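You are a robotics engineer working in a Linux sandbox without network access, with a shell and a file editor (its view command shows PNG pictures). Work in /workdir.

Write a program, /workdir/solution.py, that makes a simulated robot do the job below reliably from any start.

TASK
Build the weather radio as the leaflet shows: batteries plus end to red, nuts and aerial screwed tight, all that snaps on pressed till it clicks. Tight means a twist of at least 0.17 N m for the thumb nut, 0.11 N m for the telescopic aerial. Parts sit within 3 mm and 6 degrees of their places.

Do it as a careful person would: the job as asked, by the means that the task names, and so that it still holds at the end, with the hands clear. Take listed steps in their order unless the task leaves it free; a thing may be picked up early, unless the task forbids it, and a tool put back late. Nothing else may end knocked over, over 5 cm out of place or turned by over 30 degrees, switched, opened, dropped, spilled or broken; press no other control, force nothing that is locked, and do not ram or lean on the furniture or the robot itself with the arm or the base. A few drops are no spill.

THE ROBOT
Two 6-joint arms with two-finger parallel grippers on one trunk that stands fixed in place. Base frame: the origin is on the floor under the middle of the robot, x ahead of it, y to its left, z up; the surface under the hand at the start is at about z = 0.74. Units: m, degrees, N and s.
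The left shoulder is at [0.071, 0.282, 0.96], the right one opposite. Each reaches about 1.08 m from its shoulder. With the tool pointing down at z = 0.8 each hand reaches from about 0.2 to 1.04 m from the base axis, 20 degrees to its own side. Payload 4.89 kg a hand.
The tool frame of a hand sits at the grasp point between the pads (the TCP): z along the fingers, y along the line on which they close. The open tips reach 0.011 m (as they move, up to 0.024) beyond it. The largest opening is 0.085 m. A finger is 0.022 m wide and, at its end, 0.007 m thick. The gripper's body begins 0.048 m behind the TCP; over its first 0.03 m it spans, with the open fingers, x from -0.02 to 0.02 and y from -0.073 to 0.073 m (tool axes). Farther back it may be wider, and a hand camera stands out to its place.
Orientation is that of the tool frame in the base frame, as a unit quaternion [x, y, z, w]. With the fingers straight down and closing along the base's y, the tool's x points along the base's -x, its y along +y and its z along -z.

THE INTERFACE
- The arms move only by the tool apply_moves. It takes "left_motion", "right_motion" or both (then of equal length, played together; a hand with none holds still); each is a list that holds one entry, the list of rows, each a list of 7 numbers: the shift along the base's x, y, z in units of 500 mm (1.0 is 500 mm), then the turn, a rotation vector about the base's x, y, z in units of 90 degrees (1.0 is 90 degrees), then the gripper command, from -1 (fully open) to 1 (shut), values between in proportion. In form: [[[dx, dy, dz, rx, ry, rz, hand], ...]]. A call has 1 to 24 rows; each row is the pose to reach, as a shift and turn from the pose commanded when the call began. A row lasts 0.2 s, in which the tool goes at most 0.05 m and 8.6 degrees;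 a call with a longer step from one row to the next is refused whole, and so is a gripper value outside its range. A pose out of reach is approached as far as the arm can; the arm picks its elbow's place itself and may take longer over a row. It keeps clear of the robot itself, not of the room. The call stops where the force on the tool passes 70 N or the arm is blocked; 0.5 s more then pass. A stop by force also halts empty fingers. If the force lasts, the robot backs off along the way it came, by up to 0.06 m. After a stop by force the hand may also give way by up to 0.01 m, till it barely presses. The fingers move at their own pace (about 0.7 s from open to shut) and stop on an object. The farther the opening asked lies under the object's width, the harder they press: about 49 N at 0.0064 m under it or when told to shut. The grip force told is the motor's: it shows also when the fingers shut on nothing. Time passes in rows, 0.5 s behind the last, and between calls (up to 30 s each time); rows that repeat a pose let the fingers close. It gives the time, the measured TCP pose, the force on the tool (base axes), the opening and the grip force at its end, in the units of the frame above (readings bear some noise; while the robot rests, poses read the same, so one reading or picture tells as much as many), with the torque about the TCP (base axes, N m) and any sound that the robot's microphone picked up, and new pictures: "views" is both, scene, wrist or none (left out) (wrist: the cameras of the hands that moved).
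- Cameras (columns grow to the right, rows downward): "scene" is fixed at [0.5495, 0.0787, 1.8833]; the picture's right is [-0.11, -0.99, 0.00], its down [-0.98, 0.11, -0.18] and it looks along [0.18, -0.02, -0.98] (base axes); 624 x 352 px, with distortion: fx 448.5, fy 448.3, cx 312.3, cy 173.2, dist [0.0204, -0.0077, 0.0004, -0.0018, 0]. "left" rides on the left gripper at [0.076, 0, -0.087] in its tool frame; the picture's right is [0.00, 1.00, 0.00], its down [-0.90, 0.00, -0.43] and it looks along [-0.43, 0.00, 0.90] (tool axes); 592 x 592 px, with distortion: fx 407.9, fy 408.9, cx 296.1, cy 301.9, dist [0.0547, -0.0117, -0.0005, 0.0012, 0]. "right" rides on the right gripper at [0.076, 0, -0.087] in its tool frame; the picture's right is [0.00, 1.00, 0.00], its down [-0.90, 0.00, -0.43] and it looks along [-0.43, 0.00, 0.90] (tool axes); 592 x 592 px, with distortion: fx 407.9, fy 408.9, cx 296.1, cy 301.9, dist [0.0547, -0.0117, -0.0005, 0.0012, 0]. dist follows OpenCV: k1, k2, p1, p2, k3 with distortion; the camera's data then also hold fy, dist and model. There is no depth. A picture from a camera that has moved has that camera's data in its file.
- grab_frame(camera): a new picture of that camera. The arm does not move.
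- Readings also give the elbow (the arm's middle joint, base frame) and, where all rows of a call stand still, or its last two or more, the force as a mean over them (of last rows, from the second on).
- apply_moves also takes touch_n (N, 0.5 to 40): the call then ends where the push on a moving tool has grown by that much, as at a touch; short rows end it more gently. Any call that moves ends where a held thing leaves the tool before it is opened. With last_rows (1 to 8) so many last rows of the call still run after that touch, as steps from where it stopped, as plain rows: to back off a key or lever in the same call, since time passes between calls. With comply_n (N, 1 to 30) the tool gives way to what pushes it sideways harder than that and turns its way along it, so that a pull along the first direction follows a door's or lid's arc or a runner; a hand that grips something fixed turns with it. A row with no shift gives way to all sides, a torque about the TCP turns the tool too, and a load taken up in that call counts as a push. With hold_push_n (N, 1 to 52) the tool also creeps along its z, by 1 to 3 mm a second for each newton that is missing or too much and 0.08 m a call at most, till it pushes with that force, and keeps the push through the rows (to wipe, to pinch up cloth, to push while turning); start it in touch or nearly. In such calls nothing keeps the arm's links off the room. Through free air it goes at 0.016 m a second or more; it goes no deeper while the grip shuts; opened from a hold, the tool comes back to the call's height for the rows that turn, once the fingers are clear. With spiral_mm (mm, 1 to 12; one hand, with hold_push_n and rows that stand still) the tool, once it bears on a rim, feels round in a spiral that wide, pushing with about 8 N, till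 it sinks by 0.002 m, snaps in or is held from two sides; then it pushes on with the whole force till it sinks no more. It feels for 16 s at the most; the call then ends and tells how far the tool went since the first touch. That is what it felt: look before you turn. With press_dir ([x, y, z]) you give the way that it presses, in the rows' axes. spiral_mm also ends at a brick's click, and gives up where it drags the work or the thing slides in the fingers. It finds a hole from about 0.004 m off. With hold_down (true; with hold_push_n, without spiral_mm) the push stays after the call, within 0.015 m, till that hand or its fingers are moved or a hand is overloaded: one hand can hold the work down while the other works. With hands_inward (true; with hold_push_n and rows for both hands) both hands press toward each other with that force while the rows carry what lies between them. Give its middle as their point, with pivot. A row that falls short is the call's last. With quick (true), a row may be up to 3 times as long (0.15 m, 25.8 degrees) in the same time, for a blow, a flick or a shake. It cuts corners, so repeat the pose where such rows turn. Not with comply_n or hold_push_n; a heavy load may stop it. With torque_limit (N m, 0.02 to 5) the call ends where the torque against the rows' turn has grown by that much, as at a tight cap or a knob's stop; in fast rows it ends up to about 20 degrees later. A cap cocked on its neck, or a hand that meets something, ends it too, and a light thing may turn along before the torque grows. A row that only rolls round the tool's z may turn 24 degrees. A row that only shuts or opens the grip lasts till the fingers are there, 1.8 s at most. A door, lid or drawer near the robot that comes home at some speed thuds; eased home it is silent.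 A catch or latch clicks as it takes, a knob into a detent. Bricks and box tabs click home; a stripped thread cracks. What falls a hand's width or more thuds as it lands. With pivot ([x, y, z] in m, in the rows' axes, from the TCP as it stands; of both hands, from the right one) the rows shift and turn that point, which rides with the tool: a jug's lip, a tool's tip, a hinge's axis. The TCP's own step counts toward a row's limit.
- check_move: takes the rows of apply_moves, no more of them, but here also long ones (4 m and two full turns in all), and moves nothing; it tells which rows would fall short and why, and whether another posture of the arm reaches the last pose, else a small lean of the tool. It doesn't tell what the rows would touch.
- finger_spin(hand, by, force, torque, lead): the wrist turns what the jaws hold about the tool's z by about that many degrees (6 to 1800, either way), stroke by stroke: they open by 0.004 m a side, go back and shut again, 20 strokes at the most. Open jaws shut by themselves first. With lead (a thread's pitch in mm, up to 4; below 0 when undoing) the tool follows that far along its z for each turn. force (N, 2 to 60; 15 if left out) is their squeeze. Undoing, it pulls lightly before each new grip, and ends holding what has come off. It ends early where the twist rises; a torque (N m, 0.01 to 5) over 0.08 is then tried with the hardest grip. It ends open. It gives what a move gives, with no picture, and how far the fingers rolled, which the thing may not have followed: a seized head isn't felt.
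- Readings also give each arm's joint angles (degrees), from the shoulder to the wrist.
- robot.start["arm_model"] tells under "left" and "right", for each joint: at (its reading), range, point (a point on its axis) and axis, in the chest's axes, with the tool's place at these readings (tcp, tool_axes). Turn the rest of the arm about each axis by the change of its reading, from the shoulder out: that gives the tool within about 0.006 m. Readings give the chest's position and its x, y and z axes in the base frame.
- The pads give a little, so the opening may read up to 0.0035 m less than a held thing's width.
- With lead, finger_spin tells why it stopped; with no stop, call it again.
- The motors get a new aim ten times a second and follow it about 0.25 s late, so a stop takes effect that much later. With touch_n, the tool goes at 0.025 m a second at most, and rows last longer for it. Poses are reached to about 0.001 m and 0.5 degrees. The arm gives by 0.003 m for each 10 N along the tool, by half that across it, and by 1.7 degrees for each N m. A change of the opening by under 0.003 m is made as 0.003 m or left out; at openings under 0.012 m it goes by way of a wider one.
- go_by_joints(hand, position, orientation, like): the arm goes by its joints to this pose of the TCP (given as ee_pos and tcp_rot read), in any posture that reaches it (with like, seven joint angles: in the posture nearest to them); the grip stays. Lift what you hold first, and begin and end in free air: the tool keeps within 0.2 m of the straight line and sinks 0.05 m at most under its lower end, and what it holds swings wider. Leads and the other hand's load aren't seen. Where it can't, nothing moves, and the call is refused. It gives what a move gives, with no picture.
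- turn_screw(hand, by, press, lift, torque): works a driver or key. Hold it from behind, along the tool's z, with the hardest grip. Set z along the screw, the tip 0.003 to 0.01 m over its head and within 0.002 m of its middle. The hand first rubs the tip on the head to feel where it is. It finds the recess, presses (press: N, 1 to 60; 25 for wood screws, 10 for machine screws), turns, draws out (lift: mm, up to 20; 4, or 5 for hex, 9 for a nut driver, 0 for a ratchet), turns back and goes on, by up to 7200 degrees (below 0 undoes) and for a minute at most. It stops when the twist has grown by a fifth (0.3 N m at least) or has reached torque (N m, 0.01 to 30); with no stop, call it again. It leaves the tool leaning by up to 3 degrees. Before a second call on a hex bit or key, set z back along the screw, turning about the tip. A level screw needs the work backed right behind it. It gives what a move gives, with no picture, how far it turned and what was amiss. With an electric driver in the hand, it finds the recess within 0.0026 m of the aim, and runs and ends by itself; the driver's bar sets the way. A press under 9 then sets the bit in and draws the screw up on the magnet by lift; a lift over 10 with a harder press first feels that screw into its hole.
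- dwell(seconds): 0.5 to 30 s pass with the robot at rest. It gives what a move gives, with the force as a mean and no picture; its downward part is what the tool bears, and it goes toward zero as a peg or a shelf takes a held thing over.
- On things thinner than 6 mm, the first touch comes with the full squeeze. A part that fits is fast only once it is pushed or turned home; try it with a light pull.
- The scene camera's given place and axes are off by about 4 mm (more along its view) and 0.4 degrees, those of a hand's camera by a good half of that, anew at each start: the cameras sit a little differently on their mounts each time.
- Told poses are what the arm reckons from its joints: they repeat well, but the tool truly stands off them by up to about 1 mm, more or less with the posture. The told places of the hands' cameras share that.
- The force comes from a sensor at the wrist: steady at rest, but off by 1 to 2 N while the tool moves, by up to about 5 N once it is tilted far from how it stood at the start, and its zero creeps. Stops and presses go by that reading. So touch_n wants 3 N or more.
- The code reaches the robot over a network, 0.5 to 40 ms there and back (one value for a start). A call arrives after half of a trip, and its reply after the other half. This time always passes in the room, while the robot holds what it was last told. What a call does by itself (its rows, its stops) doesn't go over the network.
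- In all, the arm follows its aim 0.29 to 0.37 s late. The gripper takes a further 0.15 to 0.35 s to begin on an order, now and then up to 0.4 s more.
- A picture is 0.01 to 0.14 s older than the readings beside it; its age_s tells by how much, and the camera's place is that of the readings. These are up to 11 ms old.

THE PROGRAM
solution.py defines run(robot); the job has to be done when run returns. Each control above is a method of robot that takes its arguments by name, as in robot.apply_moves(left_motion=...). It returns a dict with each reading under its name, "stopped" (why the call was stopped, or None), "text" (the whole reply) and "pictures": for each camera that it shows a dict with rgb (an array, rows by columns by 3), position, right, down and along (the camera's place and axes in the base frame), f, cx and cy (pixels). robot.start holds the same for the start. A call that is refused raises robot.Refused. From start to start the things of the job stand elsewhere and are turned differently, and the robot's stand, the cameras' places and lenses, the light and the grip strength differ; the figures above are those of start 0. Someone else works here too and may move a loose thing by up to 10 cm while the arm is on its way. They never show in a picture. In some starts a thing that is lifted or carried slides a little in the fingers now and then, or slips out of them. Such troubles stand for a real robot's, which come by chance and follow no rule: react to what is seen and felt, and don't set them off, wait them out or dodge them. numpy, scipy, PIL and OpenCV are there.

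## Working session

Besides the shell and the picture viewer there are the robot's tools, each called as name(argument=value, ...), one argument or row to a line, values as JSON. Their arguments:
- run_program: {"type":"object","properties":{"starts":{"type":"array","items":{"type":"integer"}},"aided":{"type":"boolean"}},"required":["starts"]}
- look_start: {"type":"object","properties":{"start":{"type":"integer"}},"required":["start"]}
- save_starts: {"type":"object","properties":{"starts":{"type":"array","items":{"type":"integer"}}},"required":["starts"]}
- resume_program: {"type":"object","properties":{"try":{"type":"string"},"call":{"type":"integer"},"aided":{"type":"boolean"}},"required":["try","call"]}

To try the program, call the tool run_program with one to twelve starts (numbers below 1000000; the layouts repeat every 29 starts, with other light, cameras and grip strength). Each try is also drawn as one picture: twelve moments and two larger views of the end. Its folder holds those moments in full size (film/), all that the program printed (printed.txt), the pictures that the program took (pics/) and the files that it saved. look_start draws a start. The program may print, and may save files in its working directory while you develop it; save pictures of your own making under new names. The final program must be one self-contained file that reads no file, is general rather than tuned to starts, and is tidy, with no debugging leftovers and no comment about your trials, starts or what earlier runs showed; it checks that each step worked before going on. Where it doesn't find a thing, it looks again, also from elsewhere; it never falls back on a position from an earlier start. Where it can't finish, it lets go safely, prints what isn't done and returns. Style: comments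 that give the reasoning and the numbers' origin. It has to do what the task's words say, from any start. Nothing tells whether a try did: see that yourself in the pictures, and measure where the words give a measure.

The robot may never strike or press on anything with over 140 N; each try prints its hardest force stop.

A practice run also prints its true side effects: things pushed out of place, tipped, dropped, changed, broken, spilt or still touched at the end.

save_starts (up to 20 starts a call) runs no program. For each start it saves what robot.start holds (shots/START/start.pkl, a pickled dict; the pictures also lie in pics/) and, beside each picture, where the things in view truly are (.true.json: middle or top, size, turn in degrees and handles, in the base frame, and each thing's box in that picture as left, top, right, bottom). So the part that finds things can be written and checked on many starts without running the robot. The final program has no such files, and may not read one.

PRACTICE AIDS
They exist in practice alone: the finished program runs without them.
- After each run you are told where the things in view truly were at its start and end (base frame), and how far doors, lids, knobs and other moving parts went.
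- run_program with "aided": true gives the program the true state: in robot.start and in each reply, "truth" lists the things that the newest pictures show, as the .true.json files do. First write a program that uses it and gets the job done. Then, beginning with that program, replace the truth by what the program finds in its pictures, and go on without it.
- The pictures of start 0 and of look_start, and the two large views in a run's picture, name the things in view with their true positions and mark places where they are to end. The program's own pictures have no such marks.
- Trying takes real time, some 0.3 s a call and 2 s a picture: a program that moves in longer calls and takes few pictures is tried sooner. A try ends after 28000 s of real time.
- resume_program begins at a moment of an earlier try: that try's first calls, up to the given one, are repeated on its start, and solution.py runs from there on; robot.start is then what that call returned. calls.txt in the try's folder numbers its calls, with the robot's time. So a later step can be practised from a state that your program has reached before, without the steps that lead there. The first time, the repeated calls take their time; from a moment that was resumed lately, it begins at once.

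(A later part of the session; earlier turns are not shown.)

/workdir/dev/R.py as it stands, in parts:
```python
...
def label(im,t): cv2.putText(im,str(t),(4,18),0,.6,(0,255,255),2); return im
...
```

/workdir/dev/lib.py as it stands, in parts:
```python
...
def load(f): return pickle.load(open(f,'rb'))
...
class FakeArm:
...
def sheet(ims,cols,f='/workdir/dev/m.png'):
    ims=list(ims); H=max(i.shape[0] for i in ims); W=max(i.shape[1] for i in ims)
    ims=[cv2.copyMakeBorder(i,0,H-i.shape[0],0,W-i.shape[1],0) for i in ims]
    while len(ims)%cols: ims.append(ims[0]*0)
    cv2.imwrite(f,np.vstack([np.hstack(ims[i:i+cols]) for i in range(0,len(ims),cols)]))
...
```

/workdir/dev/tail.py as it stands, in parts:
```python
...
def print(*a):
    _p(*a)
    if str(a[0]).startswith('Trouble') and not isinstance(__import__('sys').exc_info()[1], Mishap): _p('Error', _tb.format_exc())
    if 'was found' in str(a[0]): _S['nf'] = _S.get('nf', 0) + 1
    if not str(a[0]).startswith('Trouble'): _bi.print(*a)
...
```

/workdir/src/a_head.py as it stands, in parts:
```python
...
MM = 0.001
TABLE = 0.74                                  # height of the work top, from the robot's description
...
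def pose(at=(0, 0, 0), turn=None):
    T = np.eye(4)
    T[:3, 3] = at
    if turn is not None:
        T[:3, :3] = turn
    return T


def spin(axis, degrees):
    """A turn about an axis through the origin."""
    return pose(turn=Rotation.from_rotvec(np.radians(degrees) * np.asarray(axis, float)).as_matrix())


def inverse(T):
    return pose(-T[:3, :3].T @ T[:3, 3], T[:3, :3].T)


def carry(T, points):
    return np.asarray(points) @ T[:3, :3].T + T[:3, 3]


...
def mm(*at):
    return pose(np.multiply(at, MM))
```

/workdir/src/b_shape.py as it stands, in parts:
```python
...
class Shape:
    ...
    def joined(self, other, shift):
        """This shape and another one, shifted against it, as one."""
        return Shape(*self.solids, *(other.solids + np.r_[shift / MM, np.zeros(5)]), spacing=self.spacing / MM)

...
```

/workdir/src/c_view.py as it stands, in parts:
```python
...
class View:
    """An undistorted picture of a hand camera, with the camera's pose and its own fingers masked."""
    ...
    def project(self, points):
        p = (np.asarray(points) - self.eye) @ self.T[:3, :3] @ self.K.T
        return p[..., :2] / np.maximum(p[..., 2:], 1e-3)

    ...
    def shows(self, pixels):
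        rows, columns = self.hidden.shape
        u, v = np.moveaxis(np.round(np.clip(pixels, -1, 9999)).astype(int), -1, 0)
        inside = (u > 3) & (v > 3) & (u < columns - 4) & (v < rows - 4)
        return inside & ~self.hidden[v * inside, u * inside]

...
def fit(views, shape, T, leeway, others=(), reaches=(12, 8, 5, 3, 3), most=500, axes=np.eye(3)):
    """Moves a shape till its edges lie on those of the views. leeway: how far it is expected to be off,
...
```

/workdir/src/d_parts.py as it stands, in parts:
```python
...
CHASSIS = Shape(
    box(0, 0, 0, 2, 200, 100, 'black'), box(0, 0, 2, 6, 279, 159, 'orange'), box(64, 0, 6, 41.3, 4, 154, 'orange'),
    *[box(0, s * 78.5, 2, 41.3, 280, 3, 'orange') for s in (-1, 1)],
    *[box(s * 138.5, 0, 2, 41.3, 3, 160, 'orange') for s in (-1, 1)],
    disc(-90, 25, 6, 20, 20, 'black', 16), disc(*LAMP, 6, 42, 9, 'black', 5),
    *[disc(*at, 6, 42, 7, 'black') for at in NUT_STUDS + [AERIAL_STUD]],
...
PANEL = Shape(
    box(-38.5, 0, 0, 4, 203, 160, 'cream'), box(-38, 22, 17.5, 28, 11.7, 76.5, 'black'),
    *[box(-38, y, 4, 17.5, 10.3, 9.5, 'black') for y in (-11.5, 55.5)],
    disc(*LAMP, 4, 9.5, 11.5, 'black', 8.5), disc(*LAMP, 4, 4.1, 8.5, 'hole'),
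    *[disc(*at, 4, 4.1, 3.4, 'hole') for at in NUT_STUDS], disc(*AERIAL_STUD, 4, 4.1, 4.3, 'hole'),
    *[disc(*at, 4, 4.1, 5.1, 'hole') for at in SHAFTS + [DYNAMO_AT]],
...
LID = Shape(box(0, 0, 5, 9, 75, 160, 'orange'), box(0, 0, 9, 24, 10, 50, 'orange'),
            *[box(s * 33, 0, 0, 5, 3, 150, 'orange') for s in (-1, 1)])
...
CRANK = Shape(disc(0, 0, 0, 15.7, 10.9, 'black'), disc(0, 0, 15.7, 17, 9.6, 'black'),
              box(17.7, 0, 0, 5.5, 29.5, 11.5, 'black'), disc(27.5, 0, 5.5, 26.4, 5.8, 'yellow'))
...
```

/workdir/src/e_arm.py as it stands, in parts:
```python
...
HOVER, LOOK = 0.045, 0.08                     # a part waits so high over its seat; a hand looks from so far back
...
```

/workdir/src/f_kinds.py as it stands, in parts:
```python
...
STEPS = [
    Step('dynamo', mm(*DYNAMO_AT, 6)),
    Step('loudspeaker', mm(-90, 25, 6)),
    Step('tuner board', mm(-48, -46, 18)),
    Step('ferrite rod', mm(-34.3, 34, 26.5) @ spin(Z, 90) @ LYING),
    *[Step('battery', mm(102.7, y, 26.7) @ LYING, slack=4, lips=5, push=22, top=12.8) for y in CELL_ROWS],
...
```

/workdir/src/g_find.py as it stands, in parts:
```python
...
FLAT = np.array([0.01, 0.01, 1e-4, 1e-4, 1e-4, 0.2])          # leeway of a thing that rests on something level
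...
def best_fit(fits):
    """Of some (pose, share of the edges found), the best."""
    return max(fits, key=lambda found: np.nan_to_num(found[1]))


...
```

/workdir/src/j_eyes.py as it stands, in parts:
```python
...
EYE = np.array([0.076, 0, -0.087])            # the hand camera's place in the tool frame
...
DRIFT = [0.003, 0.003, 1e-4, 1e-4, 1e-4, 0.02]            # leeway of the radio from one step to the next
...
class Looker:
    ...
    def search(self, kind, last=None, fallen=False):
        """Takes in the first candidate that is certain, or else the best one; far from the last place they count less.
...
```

View /workdir/dev/m.png

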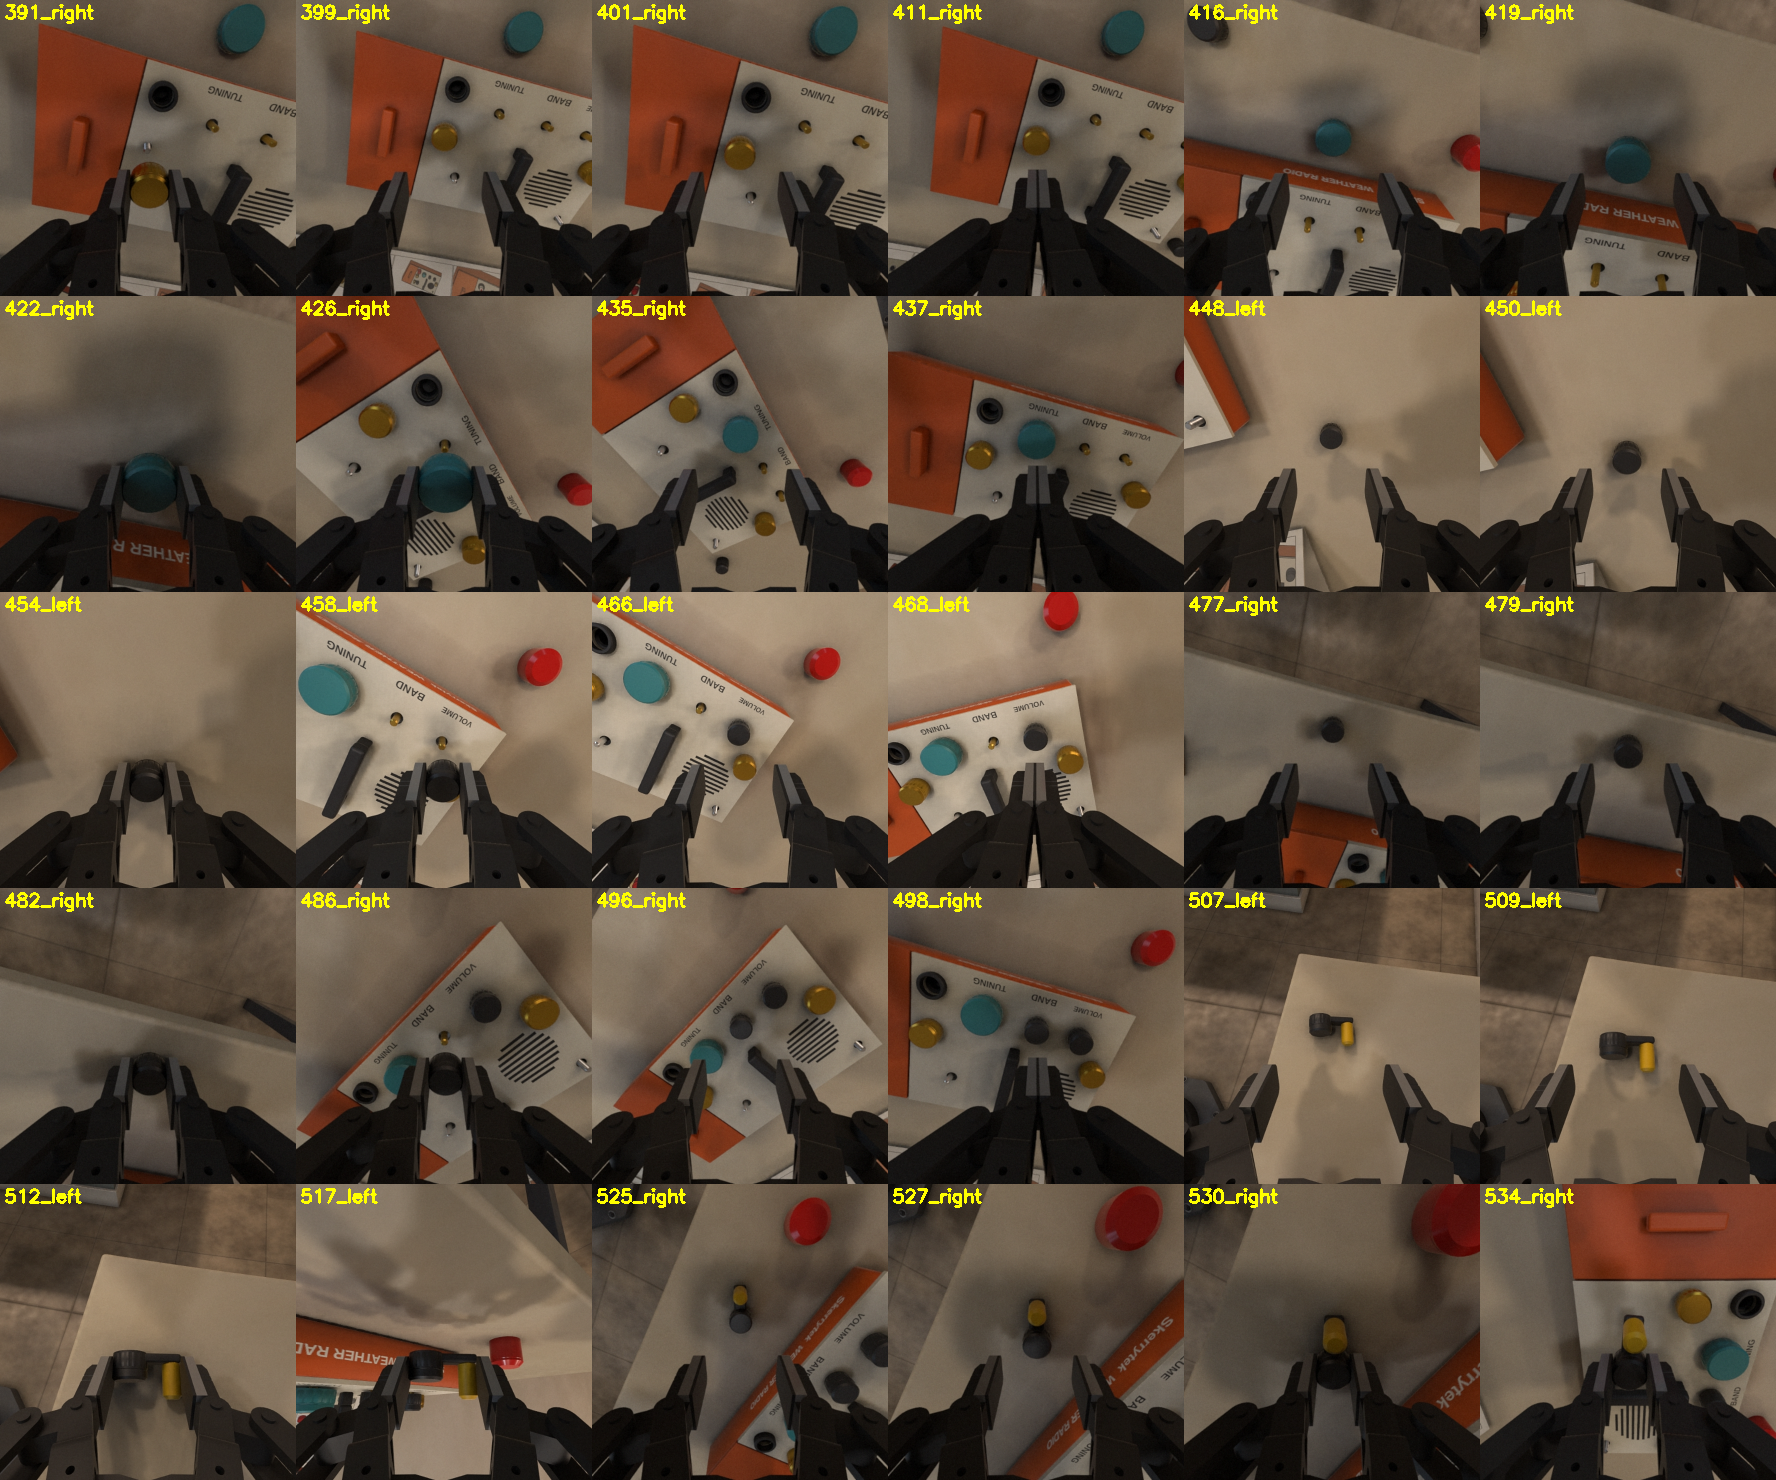

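```bash
cd /workdir/dev; cat > u5.py <<'E'
# the crank's heading in the chassis, picture by picture, for an unlogged try
from R import *
import json
FULL=CHASSIS.joined(PANEL,STEPS[7].seat[:3,3]).joined(LID,STEPS[8].seat[:3,3])
def rawview(f,opening=.085):
    p=json.load(open(f[:-4]+'.json')); p['rgb']=np.array(Image.open(f).convert('RGB')); a=FakeArm('left')
    cam=pose(p['position'],Rotation.from_matrix(np.c_[p['right'],p['down'],p['along']]).as_matrix())
    mount=pose(EYE,Rotation.from_matrix(np.c_[[0,1,0],[-.9,0,-.43],[-.43,0,.9]]).as_matrix())
    a.T,a.opening=cam@inverse(mount),opening; return View(p,a,None)
def pics(st,run='042'): return sorted(glob.glob(f'/workdir/runs/{run}_start{st}/pics/*.png'),key=lambda f:int(os.path.basename(f).split('_')[0]))
if __name__=='__main__':
    fs=pics(sys.argv[1]); a,b=int(sys.argv[2]),int(sys.argv[3])
    sheet([label(cv2.resize(cv2.imread(f),(296,296),interpolation=cv2.INTER_AREA),os.path.basename(f)[:-4]) for f in fs[-a:len(fs)-b]],6)
E
python u5.py 5011 22 0; sed -n 533,556p ../runs/042_start5011/calls.txt
```

```text
533 1323.4 s apply_moves
534 1324.3 s apply_moves
535 1325.2 s apply_moves
536 1326.9 s apply_moves
537 1330.8 s apply_moves
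538 1334.4 s apply_moves
539 1335.3 s apply_moves
540 1337.8 s apply_moves
541 1338.7 s apply_moves
542 1340.9 s apply_moves
543 1342.4 s apply_moves
544 1343.3 s apply_moves
545 1344.9 s apply_moves
546 1345.9 s apply_moves
547 1348.4 s apply_moves
548 1349.3 s apply_moves
549 1350.5 s apply_moves
550 1352.4 s apply_moves
551 1354.5 s apply_moves
552 1356.4 s apply_moves
553 1357.3 s apply_moves
554 1358.2 s apply_moves
555 1359.5 s apply_moves
556 1361.2 s apply_moves
```

View /workdir/dev/m.png

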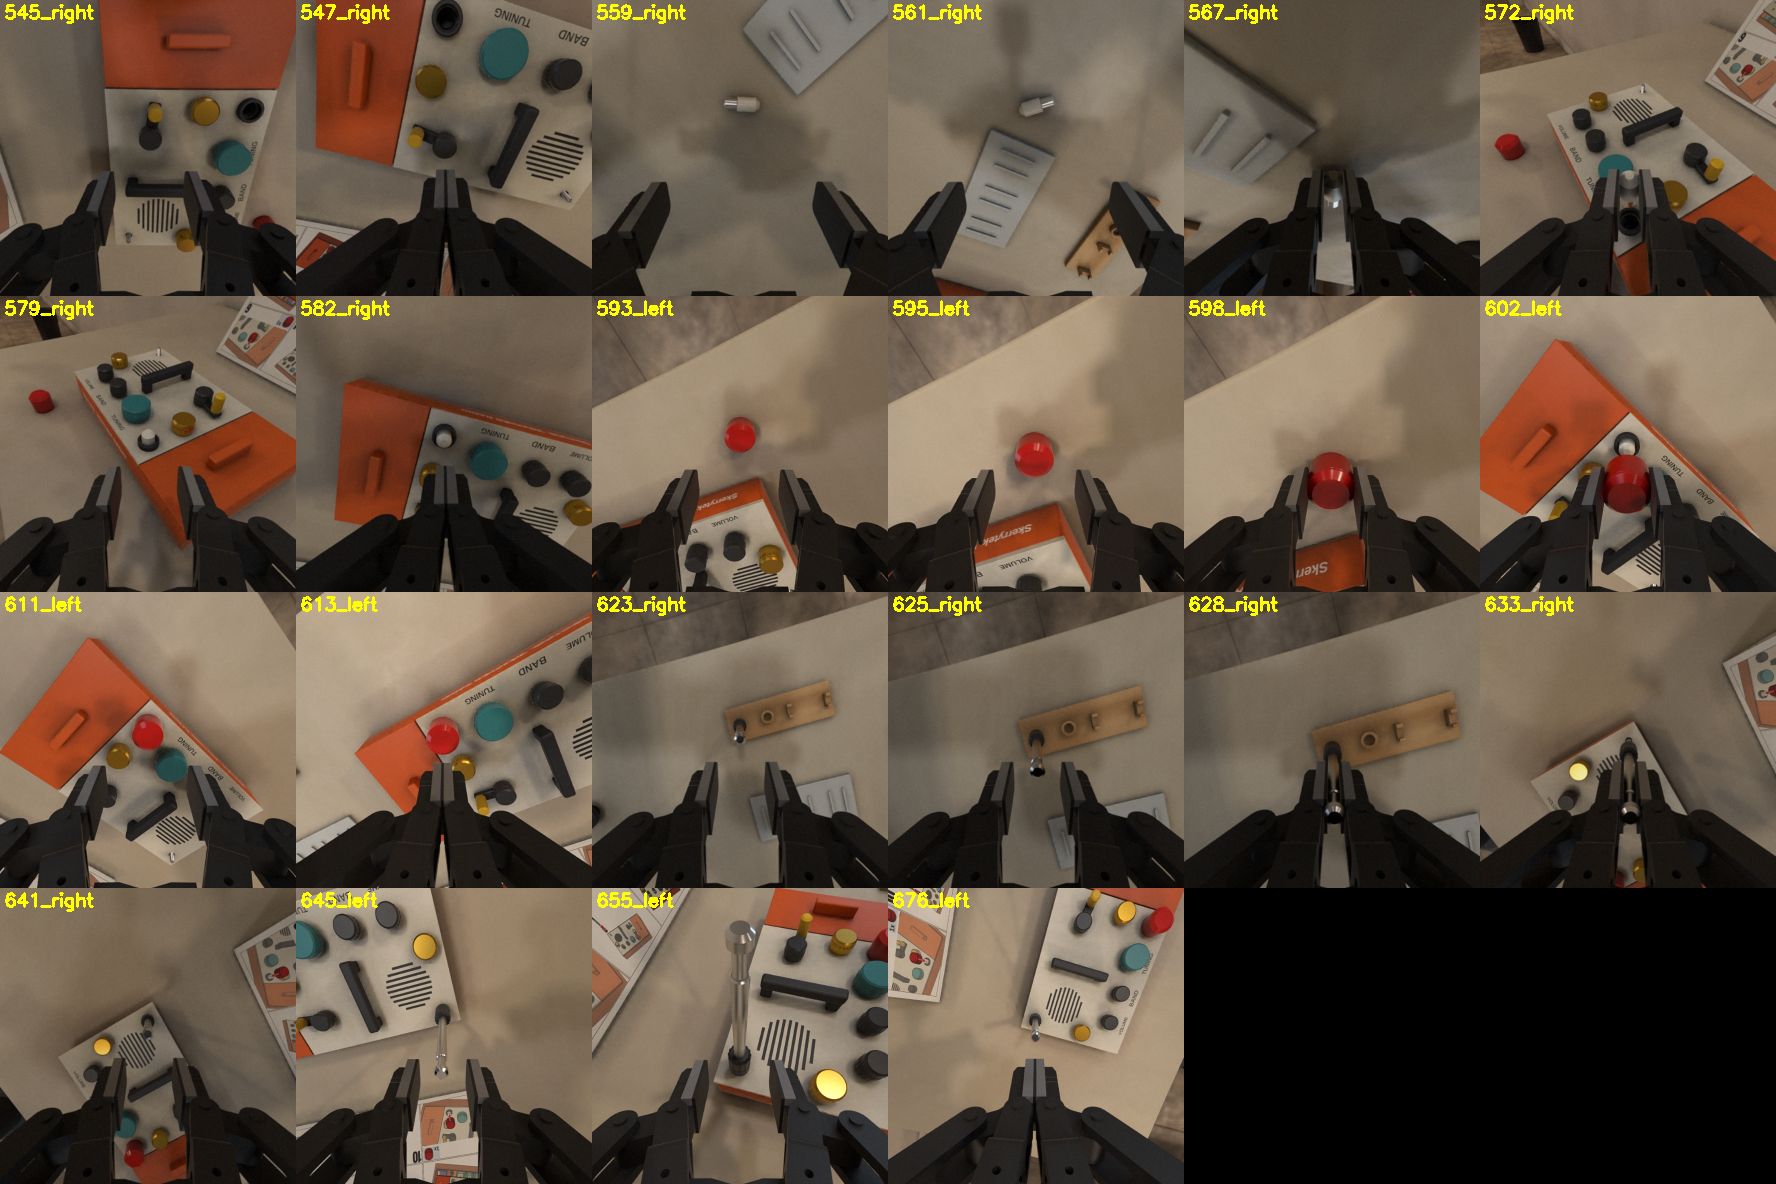

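```bash
cd /workdir/runs; grep -h "inspect crank" 03[3-9]_*/dev.txt 04[01]_*/dev.txt | sed 's/.*\]\[//; s/\].*//' | awk '{printf "%s ", $3}'; echo; for f in $(grep -l "inspect crank" 03[3-9]_*/dev.txt 04[01]_*/dev.txt); do grep "inspect crank" $f | sed 's/.*\]\[//; s/\].*//' | awk -v f=$f '{if ($3>3||$3<-3) print f,$0}'; done; sed -n '/STEP 14/,/STEP 15/p' 041_start254/dev.txt | cut -c1-170 | tail -22; cd ../dev; python - <<'E'
import glob,re,collections,numpy as np
D=collections.defaultdict(list)
for f in glob.glob('/workdir/runs/03[6-9]_*/dev.txt')+glob.glob('/workdir/runs/04[01]_*/dev.txt'):
    for l in open(f):
        m=re.search(r'inspect (.*) share (\S+) \[(.*?)\]\[(.*?)\]',l)
        if m: D[m[1]].append([float(x) for x in (m[2]+' '+m[3]+' '+m[4]).split()])
for k,v in D.items(): v=np.array(v); print(k,len(v),'min share',v[:,0].min(),'max abs',np.abs(v[:,1:]).max(0))
E
```

```text
2.5 1.2 -0.2 -0.6 -1.0 0.9 -1.0 -1.1 0.4 0.5 1.7 0.3 0.5 0.7 1.0 0.0 0.2 0.4 -0.0 0.6 0.1 1.6 1.3 -0.1 -0.7 -1.5 0.3 0.4 0.6 0.2 1.0 0.4 -1.4 0.0 -0.6 -0.1 -0.1 -0.1 -0.3 
[547]   refit crank 2 share 0.92 [0.1 0.0 -0.0][-0.0 -0.0 -0.1] 
[549]   gripped 21.9 F [-0.7 -1.2 0.5]
[550]   sight share 0.84 [-0.1 -0.2 0.0][0.0 0.0 -0.0] 
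[551]  insert crank l lean 0 w 22 open 44 cost 0.0 at [0.86 0.104 0.817]
[554]   sight share 0.79 [-0.5 0.5 -0.3][-0.0 1.0 -0.0] 
[554]   refit chassis 1 share 0.72 [-0.8 0.2 0.0][-0.0 0.0 -0.0] 
[557]     l apply_ {'touch_': 4} at [859.6 104.2 817.5] F [-0.9 -1.3 1.3] tz 0.0 w 0.0219 | touch
[558]     l apply_ {'hold_p': 6} at [859.8 104.2 817.3] F [-1.7 -0.7 6.0] tz -0.01 w 0.0219 | 
[559]   eased z 817.5 F [-0.1 -0.1 1.0]
[559]   lowered True [0.2 -0.2 0.4][-0.0 -0.1 -0.1] F [-0.6 -1.4 1.0] []
[562]   refit chassis 1 share 0.76 [-0.4 -0.1 0.0][0.0 0.0 0.1] 
[562]   inspect crank share 0.93 [0.6 -0.4 -0.2][-0.4 -0.0 0.0] 
[562]  approach crank l lean 0 w 0 open 0 cost 0.0 at [0.859 0.104 0.838]
[564]   refit chassis 1 share 0.73 [0.7 0.1 -0.0][0.0 0.0 0.0] 
[566]     l apply_ {'touch_': 4} at [859.7 104.7 830.6] F [-0.5 -1.6 0.9] tz 0.0 w 0.0 | touch
[566]   top high 0.1 z 830.6
[567]     l apply_ {'hold_p': 15} at [860.2 104.5 830.5] F [-3.7 -0.5 14.3] tz -0.02 w 0.0 | 
[568]     l apply_ {'hold_p': 25} at [860.3 104.5 830.3] F [-3.5 0.2 24.8] tz -0.01 w 0.0 | 
[569]     l apply_ {'hold_p': 35} at [860.5 104.5 830.1] F [-5.8 1.0 34.9] tz -0.01 w 0.0 | 
[570]     l apply_ {'hold_p': 45} at [860.6 104.8 828.9] F [-8.6 2.0 45.8] tz -0.01 w 0.0 | heard: snap
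[573]   eased z 829.4 F [-0.4 -0.4 0.9]
[574] STEP 15 bulb cpu 72 t 1290
dynamo 34 min share 0.69 max abs [0.9 1.3 1.2 2.6 1.9 0.6]
loudspeaker 34 min share 0.82 max abs [1.1 0.6 2.3 1.9 0.9 0. ]
tuner board 34 min share 0.67 max abs [1.2 1.1 1.7 2.1 0.9 1.2]
ferrite rod 33 min share 0.29 max abs [0.8 1.  0.6 2.8 0.  0.6]
battery 100 min share 0.55 max abs [ 1.8  0.7  6.9  0.  12.6  1.3]
panel 33 min share 0.77 max abs [2.4 1.6 1.5 1.9 1.2 0.4]
lid 34 min share 0.84 max abs [1.8 4.  2.6 4.  5.5 0.9]
thumb nut 65 min share 0.72 max abs [1.3 2.3 0.7 4.4 3.2 0.1]
tuning knob 32 min share 0.89 max abs [1.3 0.8 1.1 1.4 2.4 0. ]
small knob 64 min share 0.77 max abs [1.3 1.1 1.3 1.7 1.9 0. ]
crank 32 min share 0.87 max abs [1.1 0.7 0.5 2.3 1.6 1.7]
bulb 32 min share 0.85 max abs [2.  1.3 2.  0.9 1.  0. ]
cap 32 min share 0.79 max abs [1.1 1.  1.9 2.7 1.9 0.1]
aerial 32 min share 0.71 max abs [2.2 3.  2.1 1.7 1.4 0. ]
```

```bash
cd /workdir/dev; cat > u6.py <<'E'
from u5 import *
def locate(v):
    # the last picture of a finished try looks down on the aerial's tip
    tool=v.told@inverse(pose(EYE,Rotation.from_matrix(np.c_[[0,1,0],[-.9,0,-.43],[-.43,0,.9]]).as_matrix()))
    tip=tool[:3,3]+tool[:3,2]*(HOVER+.024)
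    return best_fit(fit([v],FULL,pose((*tip[:2],TABLE))@spin(Z,h)@mm(122,-62,0),FLAT,most=200) for h in range(-150,-30,5))
if __name__=='__main__':
  for st in sys.argv[2:]:
    fs=pics(st,sys.argv[1]); C,s=locate(rawview(fs[-1],0)); out=[]
    for f in fs[-45:]:
        v=rawview(f,.03); seat=STEPS[14].seat
        if not v.shows(v.project((C@seat)[:3,3])): continue
        C2,s1=fit([v],FULL,C,DRIFT); T,s2=fit([v],CRANK,C2@seat,FLAT,[(FULL,C2)])
        if s1>.4 and s2>.7: out.append(f"{os.path.basename(f)[:4]}{yaw(inverse(C2)@T):.1f}")
    print(st,round(s,2),*out,flush=True)
E
export OMP_NUM_THREADS=1; python u6.py 042 5011 5005 5001 5002 5003 5004 & python u6.py 042 5006 5007 5008 5009 5012; wait
```

```text
Traceback (most recent call last):
  File "/workdir/dev/u6.py", line 9, in <module>
    fs=pics(st,sys.argv[1]); C,s=locate(rawview(fs[-1],0)); out=[]
                                 ~~~~~~^^^^^^^^^^^^^^^^^^^
  File "/workdir/dev/u6.py", line 6, in locate
    return best_fit(fit([v],FULL,pose((*tip[:2],TABLE))@spin(Z,h)@mm(122,-62,0),FLAT,most=200) for h in range(-150,-30,5))
  File "/workdir/src/g_find.py", line 78, in best_fit
    return max(fits, key=lambda found: np.nan_to_num(found[1]))
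  File "/workdir/dev/u6.py", line 6, in <genexpr>
    return best_fit(fit([v],FULL,pose((*tip[:2],TABLE))@spin(Z,h)@mm(122,-62,0),FLAT,most=200) for h in range(-150,-30,5))
                    ~~~^^^^^^^^^^^^^^^^^^^^^^^^^^^^^^^^^^^^^^^^^^^^^^^^^^^^^^^^^^^^^^^^^^^^^^^
  File "/workdir/src/c_view.py", line 220, in fit
    offset, weight = map(np.concatenate, zip(*(o.match(T, reach) for o in outlines)))
                                         ~~~^^^^^^^^^^^^^^^^^^^^^^^^^^^^^^^^^^^^^^^^
  File "/workdir/src/c_view.py", line 220, in <genexpr>
    offset, weight = map(np.concatenate, zip(*(o.match(T, reach) for o in outlines)))
                                               ~~~~~~~^^^^^^^^^^
  File "/workdir/src/c_view.py", line 174, in match
    colour = self.view.sample(line) @ CONTRAST.T
             ~~~~~~~~~~~~~~~~^^^^^^
  File "/workdir/src/c_view.py", line 134, in sample
    return rgb.reshape(*pixels.shape[:-1], 3) / self.arm.top_colour
           ~~~~~~~~~~~~~~~~~~~~~~~~~~~~~~~~~~~^~~~~~~~~~~~~~~~~~~~~
TypeError: unsupported operand type(s) for /: 'float' and 'NoneType'
Traceback (most recent call last):
  File "/workdir/dev/u6.py", line 9, in <module>
    fs=pics(st,sys.argv[1]); C,s=locate(rawview(fs[-1],0)); out=[]
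                                 ~~~~~~^^^^^^^^^^^^^^^^^^^
  File "/workdir/dev/u6.py", line 6, in locate
    return best_fit(fit([v],FULL,pose((*tip[:2],TABLE))@spin(Z,h)@mm(122,-62,0),FLAT,most=200) for h in range(-150,-30,5))
  File "/workdir/src/g_find.py", line 78, in best_fit
    return max(fits, key=lambda found: np.nan_to_num(found[1]))
  File "/workdir/dev/u6.py", line 6, in <genexpr>
    return best_fit(fit([v],FULL,pose((*tip[:2],TABLE))@spin(Z,h)@mm(122,-62,0),FLAT,most=200) for h in range(-150,-30,5))
                    ~~~^^^^^^^^^^^^^^^^^^^^^^^^^^^^^^^^^^^^^^^^^^^^^^^^^^^^^^^^^^^^^^^^^^^^^^^
  File "/workdir/src/c_view.py", line 220, in fit
    offset, weight = map(np.concatenate, zip(*(o.match(T, reach) for o in outlines)))
                                         ~~~^^^^^^^^^^^^^^^^^^^^^^^^^^^^^^^^^^^^^^^^
  File "/workdir/src/c_view.py", line 220, in <genexpr>
    offset, weight = map(np.concatenate, zip(*(o.match(T, reach) for o in outlines)))
                                               ~~~~~~~^^^^^^^^^^
  File "/workdir/src/c_view.py", line 174, in match
    colour = self.view.sample(line) @ CONTRAST.T
             ~~~~~~~~~~~~~~~~^^^^^^
  File "/workdir/src/c_view.py", line 134, in sample
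    return rgb.reshape(*pixels.shape[:-1], 3) / self.arm.top_colour
           ~~~~~~~~~~~~~~~~~~~~~~~~~~~~~~~~~~~^~~~~~~~~~~~~~~~~~~~~
TypeError: unsupported operand type(s) for /: 'float' and 'NoneType'
```

```bash
cd /workdir/dev; sed -i "s/a=FakeArm('left')$/a=FakeArm('left'); a.top_colour=np.percentile(p['rgb'][:350].reshape(-1,3),70,0)/" u5.py; export OMP_NUM_THREADS=1; python u6.py 042 5011 5005 5001 5002 5003 5004 2>&1 | tail -6 & python u6.py 042 5006 5007 5008 5009 5012 2>&1 | tail -5; wait
```

```text
5006 0.61 525_0.6 551_0.7 557_-0.5 588_0.2 607_0.8 615_0.8 617_0.7 627_0.3 639_0.2
5007 0.51 524_1.6 526_1.5 554_1.3 610_1.0 618_1.4 620_1.2 643_1.4
5008 0.48 846_-1.9 895_-0.8 904_-1.0 906_-1.0 929_-1.2
5009 0.57 596_0.6 645_0.3 677_-0.3 696_0.9 707_0.6 751_0.2
5012 0.52 490_-0.4 492_-0.1 514_-0.7 521_-2.0 553_-0.2 587_-0.1 610_-0.0
5011 0.57 545_-7.3 547_-7.0 572_-7.9 579_-8.1 613_0.2 645_-6.9 655_-7.2 676_-7.4
5005 0.47 610_2.0 670_3.8 693_13.5
5001 0.1
5002 0.62 621_-0.3 671_-1.3 701_0.9 729_0.1 733_-0.5 756_-0.8
5003 0.41 533_-0.9 594_-0.9
5004 0.56 506_0.1 508_0.5 594_0.1 596_-0.2 612_0.9 618_0.9 648_0.2 680_0.4 690_0.1 702_0.1
```

```bash
cd /workdir/dev; python u5.py 5005 30 18; python - <<'E'
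import cv2,numpy as np
m=cv2.imread('/workdir/dev/m.png'); d='/workdir/runs/042_start5011/pics/'
r=np.hstack([cv2.resize(cv2.imread(d+f)[y:y+222,185:407],(444,444),interpolation=cv2.INTER_CUBIC) for f,y in (('527_right.png',190),('530_right.png',220),('534_right.png',220),('545_right.png',150))])
cv2.imwrite('/workdir/dev/m.png',np.vstack([m,np.uint8(255*(r/255)**.6)]))
E
```

```text
(no output)
```

View /workdir/dev/m.png

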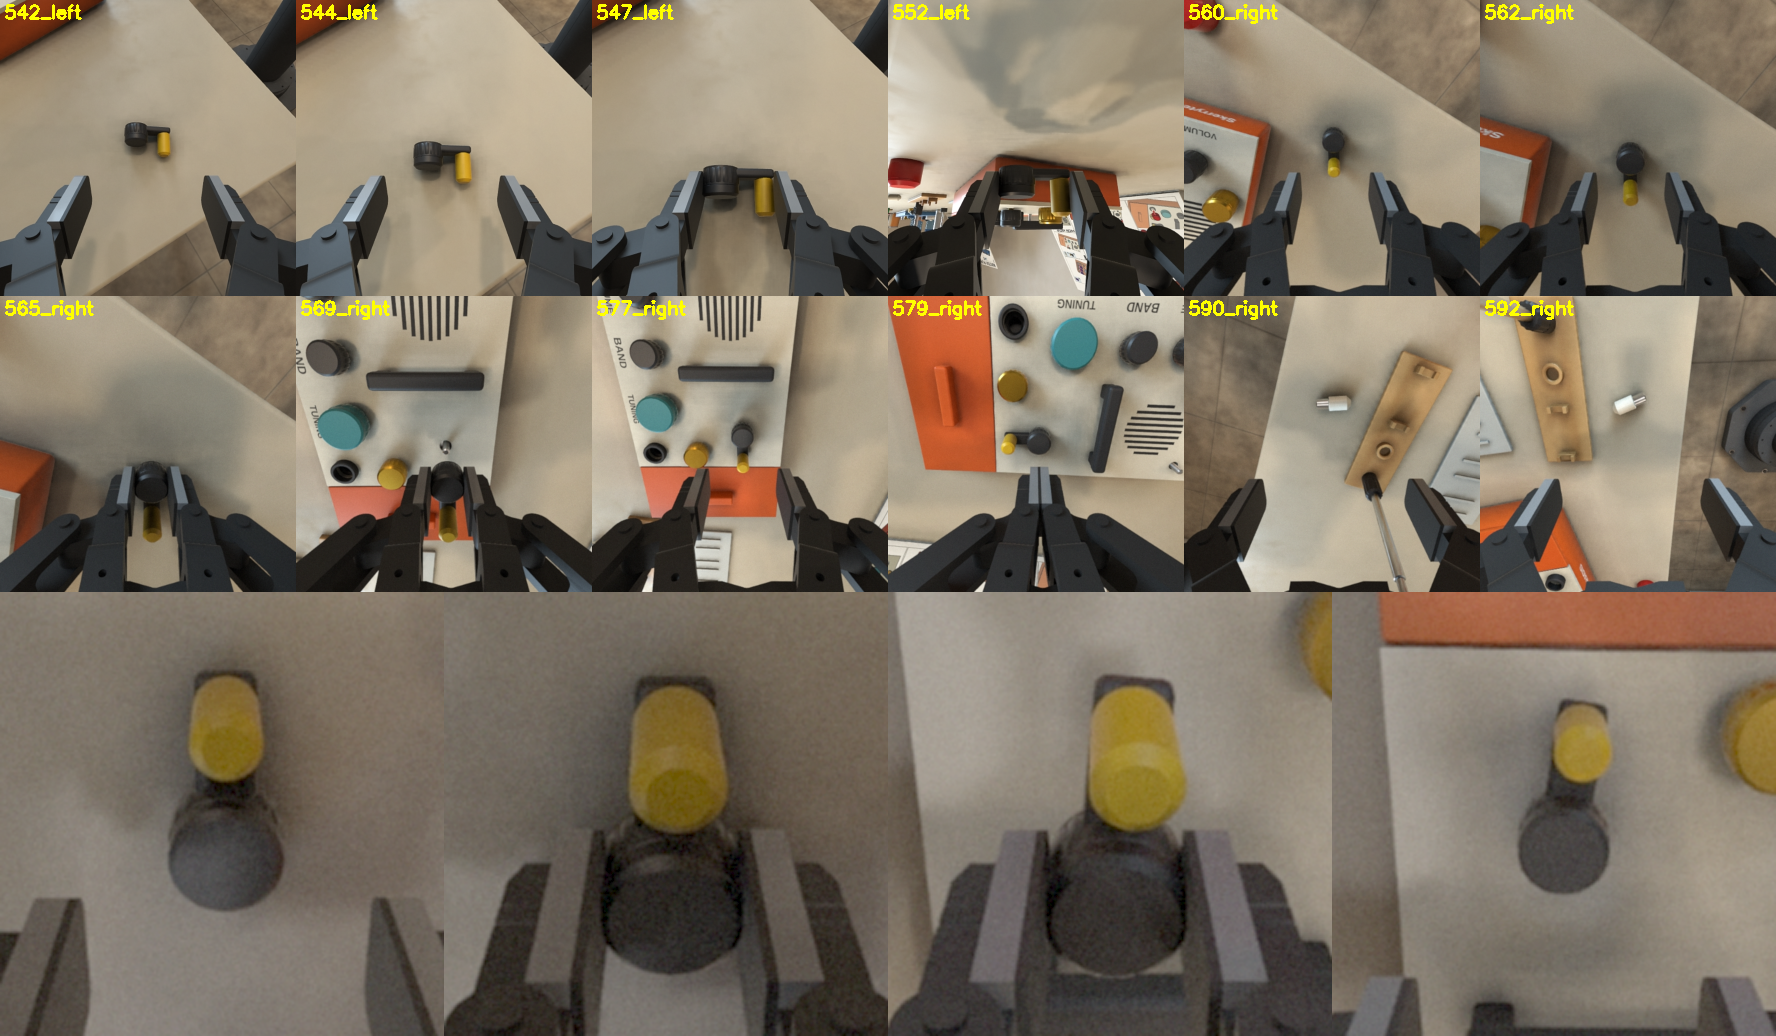

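```bash
cd /workdir/dev; cat > u7.py <<'E'
from u5 import *
MOUNT=pose(EYE,Rotation.from_matrix(np.c_[[0,1,0],[-.9,0,-.43],[-.43,0,.9]]).as_matrix())
fs=pics(5005); i=[k for k,f in enumerate(fs) if '/579_' in f][0]; v=rawview(fs[i],0); tool=v.told@inverse(MOUNT)
C,s=best_fit(fit([v],FULL,pose((*tool[:2,3],TABLE))@spin(Z,h)@mm(-20,-36,0),FLAT,most=200) for h in range(-180,180,4)); print(s,C[:3,3],yaw(C))
for f in fs[i-1:]:
    v=rawview(f,.03); seat=STEPS[14].seat
    if not v.shows(v.project((C@seat)[:3,3])): continue
    C2,s1=fit([v],FULL,C,DRIFT); T,s2=best_fit(fit([v],CRANK,C2@seat@spin(Z,a),FLAT,[(FULL,C2)]) for a in (0,-7,7))
    print(os.path.basename(f),round(s1,2),round(s2,2),round(yaw(inverse(C2)@T),1))
E
python u7.py; grep -n "FLAT =\|ASKEW =\|FLAT,\s*ASKEW" ../src/*.py; sed -n '/^def fit(/,/^def calibrate/p' ../src/c_view.py
```

```text
0.4157646178980555 [ 0.82961892 -0.04713299  0.73999282] -77.94971879781822
577_right.png 0.35 0.83 0.6
579_right.png 0.34 0.76 2.4
604_right.png 0.26 0.69 5.1
610_right.png 0.48 0.74 2.0
612_right.png 0.37 0.14 0.1
642_right.png 0.33 0.15 1.4
667_right.png 0.63 0.66 -7.3
670_left.png 0.59 0.87 3.7
680_left.png 0.25 0.74 4.2
693_left.png 0.44 0.79 13.5
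../src/g_find.py:72:FLAT = np.array([0.01, 0.01, 1e-4, 1e-4, 1e-4, 0.2])          # leeway of a thing that rests on something level
../src/g_find.py:73:ASKEW = np.array([0.008, 0.008, 0.006, 0.2, 0.2, 0.2])        # and of one that may lie on an edge or a rib
def fit(views, shape, T, leeway, others=(), reaches=(12, 8, 5, 3, 3), most=500, axes=np.eye(3)):
    """Moves a shape till its edges lie on those of the views. leeway: how far it is expected to be off,
    as a shift (m) and a turn (rad) along the axes. Returns the pose and the share of edges found, which is
    NaN if there are hardly any in view."""
    axes = np.kron(np.eye(2), axes)
    stiffness = axes / np.square(leeway) @ axes.T
    moved, share = np.zeros(6), 0.0
    for reach in reaches:
        outlines = [Outline(view, shape, T, others, most) for view in views]
        if sum(len(o.points) for o in outlines) < 12:
            return T, np.nan
        for _ in range(2):
            about = carry(T, shape.middle)
            offset, weight = map(np.concatenate, zip(*(o.match(T, reach) for o in outlines)))
            J = np.vstack([o.slopes(T, about) for o in outlines])
            w = robust(offset, weight, reach) / 10          # neighbouring samples err alike, some ten in a row
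            twist = np.linalg.solve(J.T @ (J * w[:, None]) + stiffness, J.T @ (w * offset) - stiffness @ moved)
            T, moved = twisted(T, twist, about), moved + twist
            share = np.mean((weight > 0) * np.exp(-0.5 * ((offset - J @ twist) / 1.5) ** 2))
    return T, share


def calibrate(views, arms, shape, T):
```

```bash
cd /workdir/dev; cat > u8.py <<'E'
from u5 import *
ims=[]
for n in ('577_right','579_right','610_right','670_left','693_left'):
    v=rawview(f'/workdir/runs/042_start5005/pics/{n}.png')
    row=[]
    for z in (0.054,0.0745):
        g=np.mgrid[-50:70:0.34,-20:85:0.34].reshape(2,-1).T
        P=carry(pose((.8296,-.047,TABLE))@spin(Z,-78),np.c_[g*MM,np.full(len(g),z)])
        px=np.float32(v.project(P)).reshape(353,-1,2)
        row.append(np.uint8(cv2.remap(v.rgb,px[...,0],px[...,1],cv2.INTER_LINEAR))[...,::-1])
    ims.append(label(np.ascontiguousarray(np.vstack(row)),n))
sheet(ims,5)
E
python u8.py
```

```text
(no output)
```

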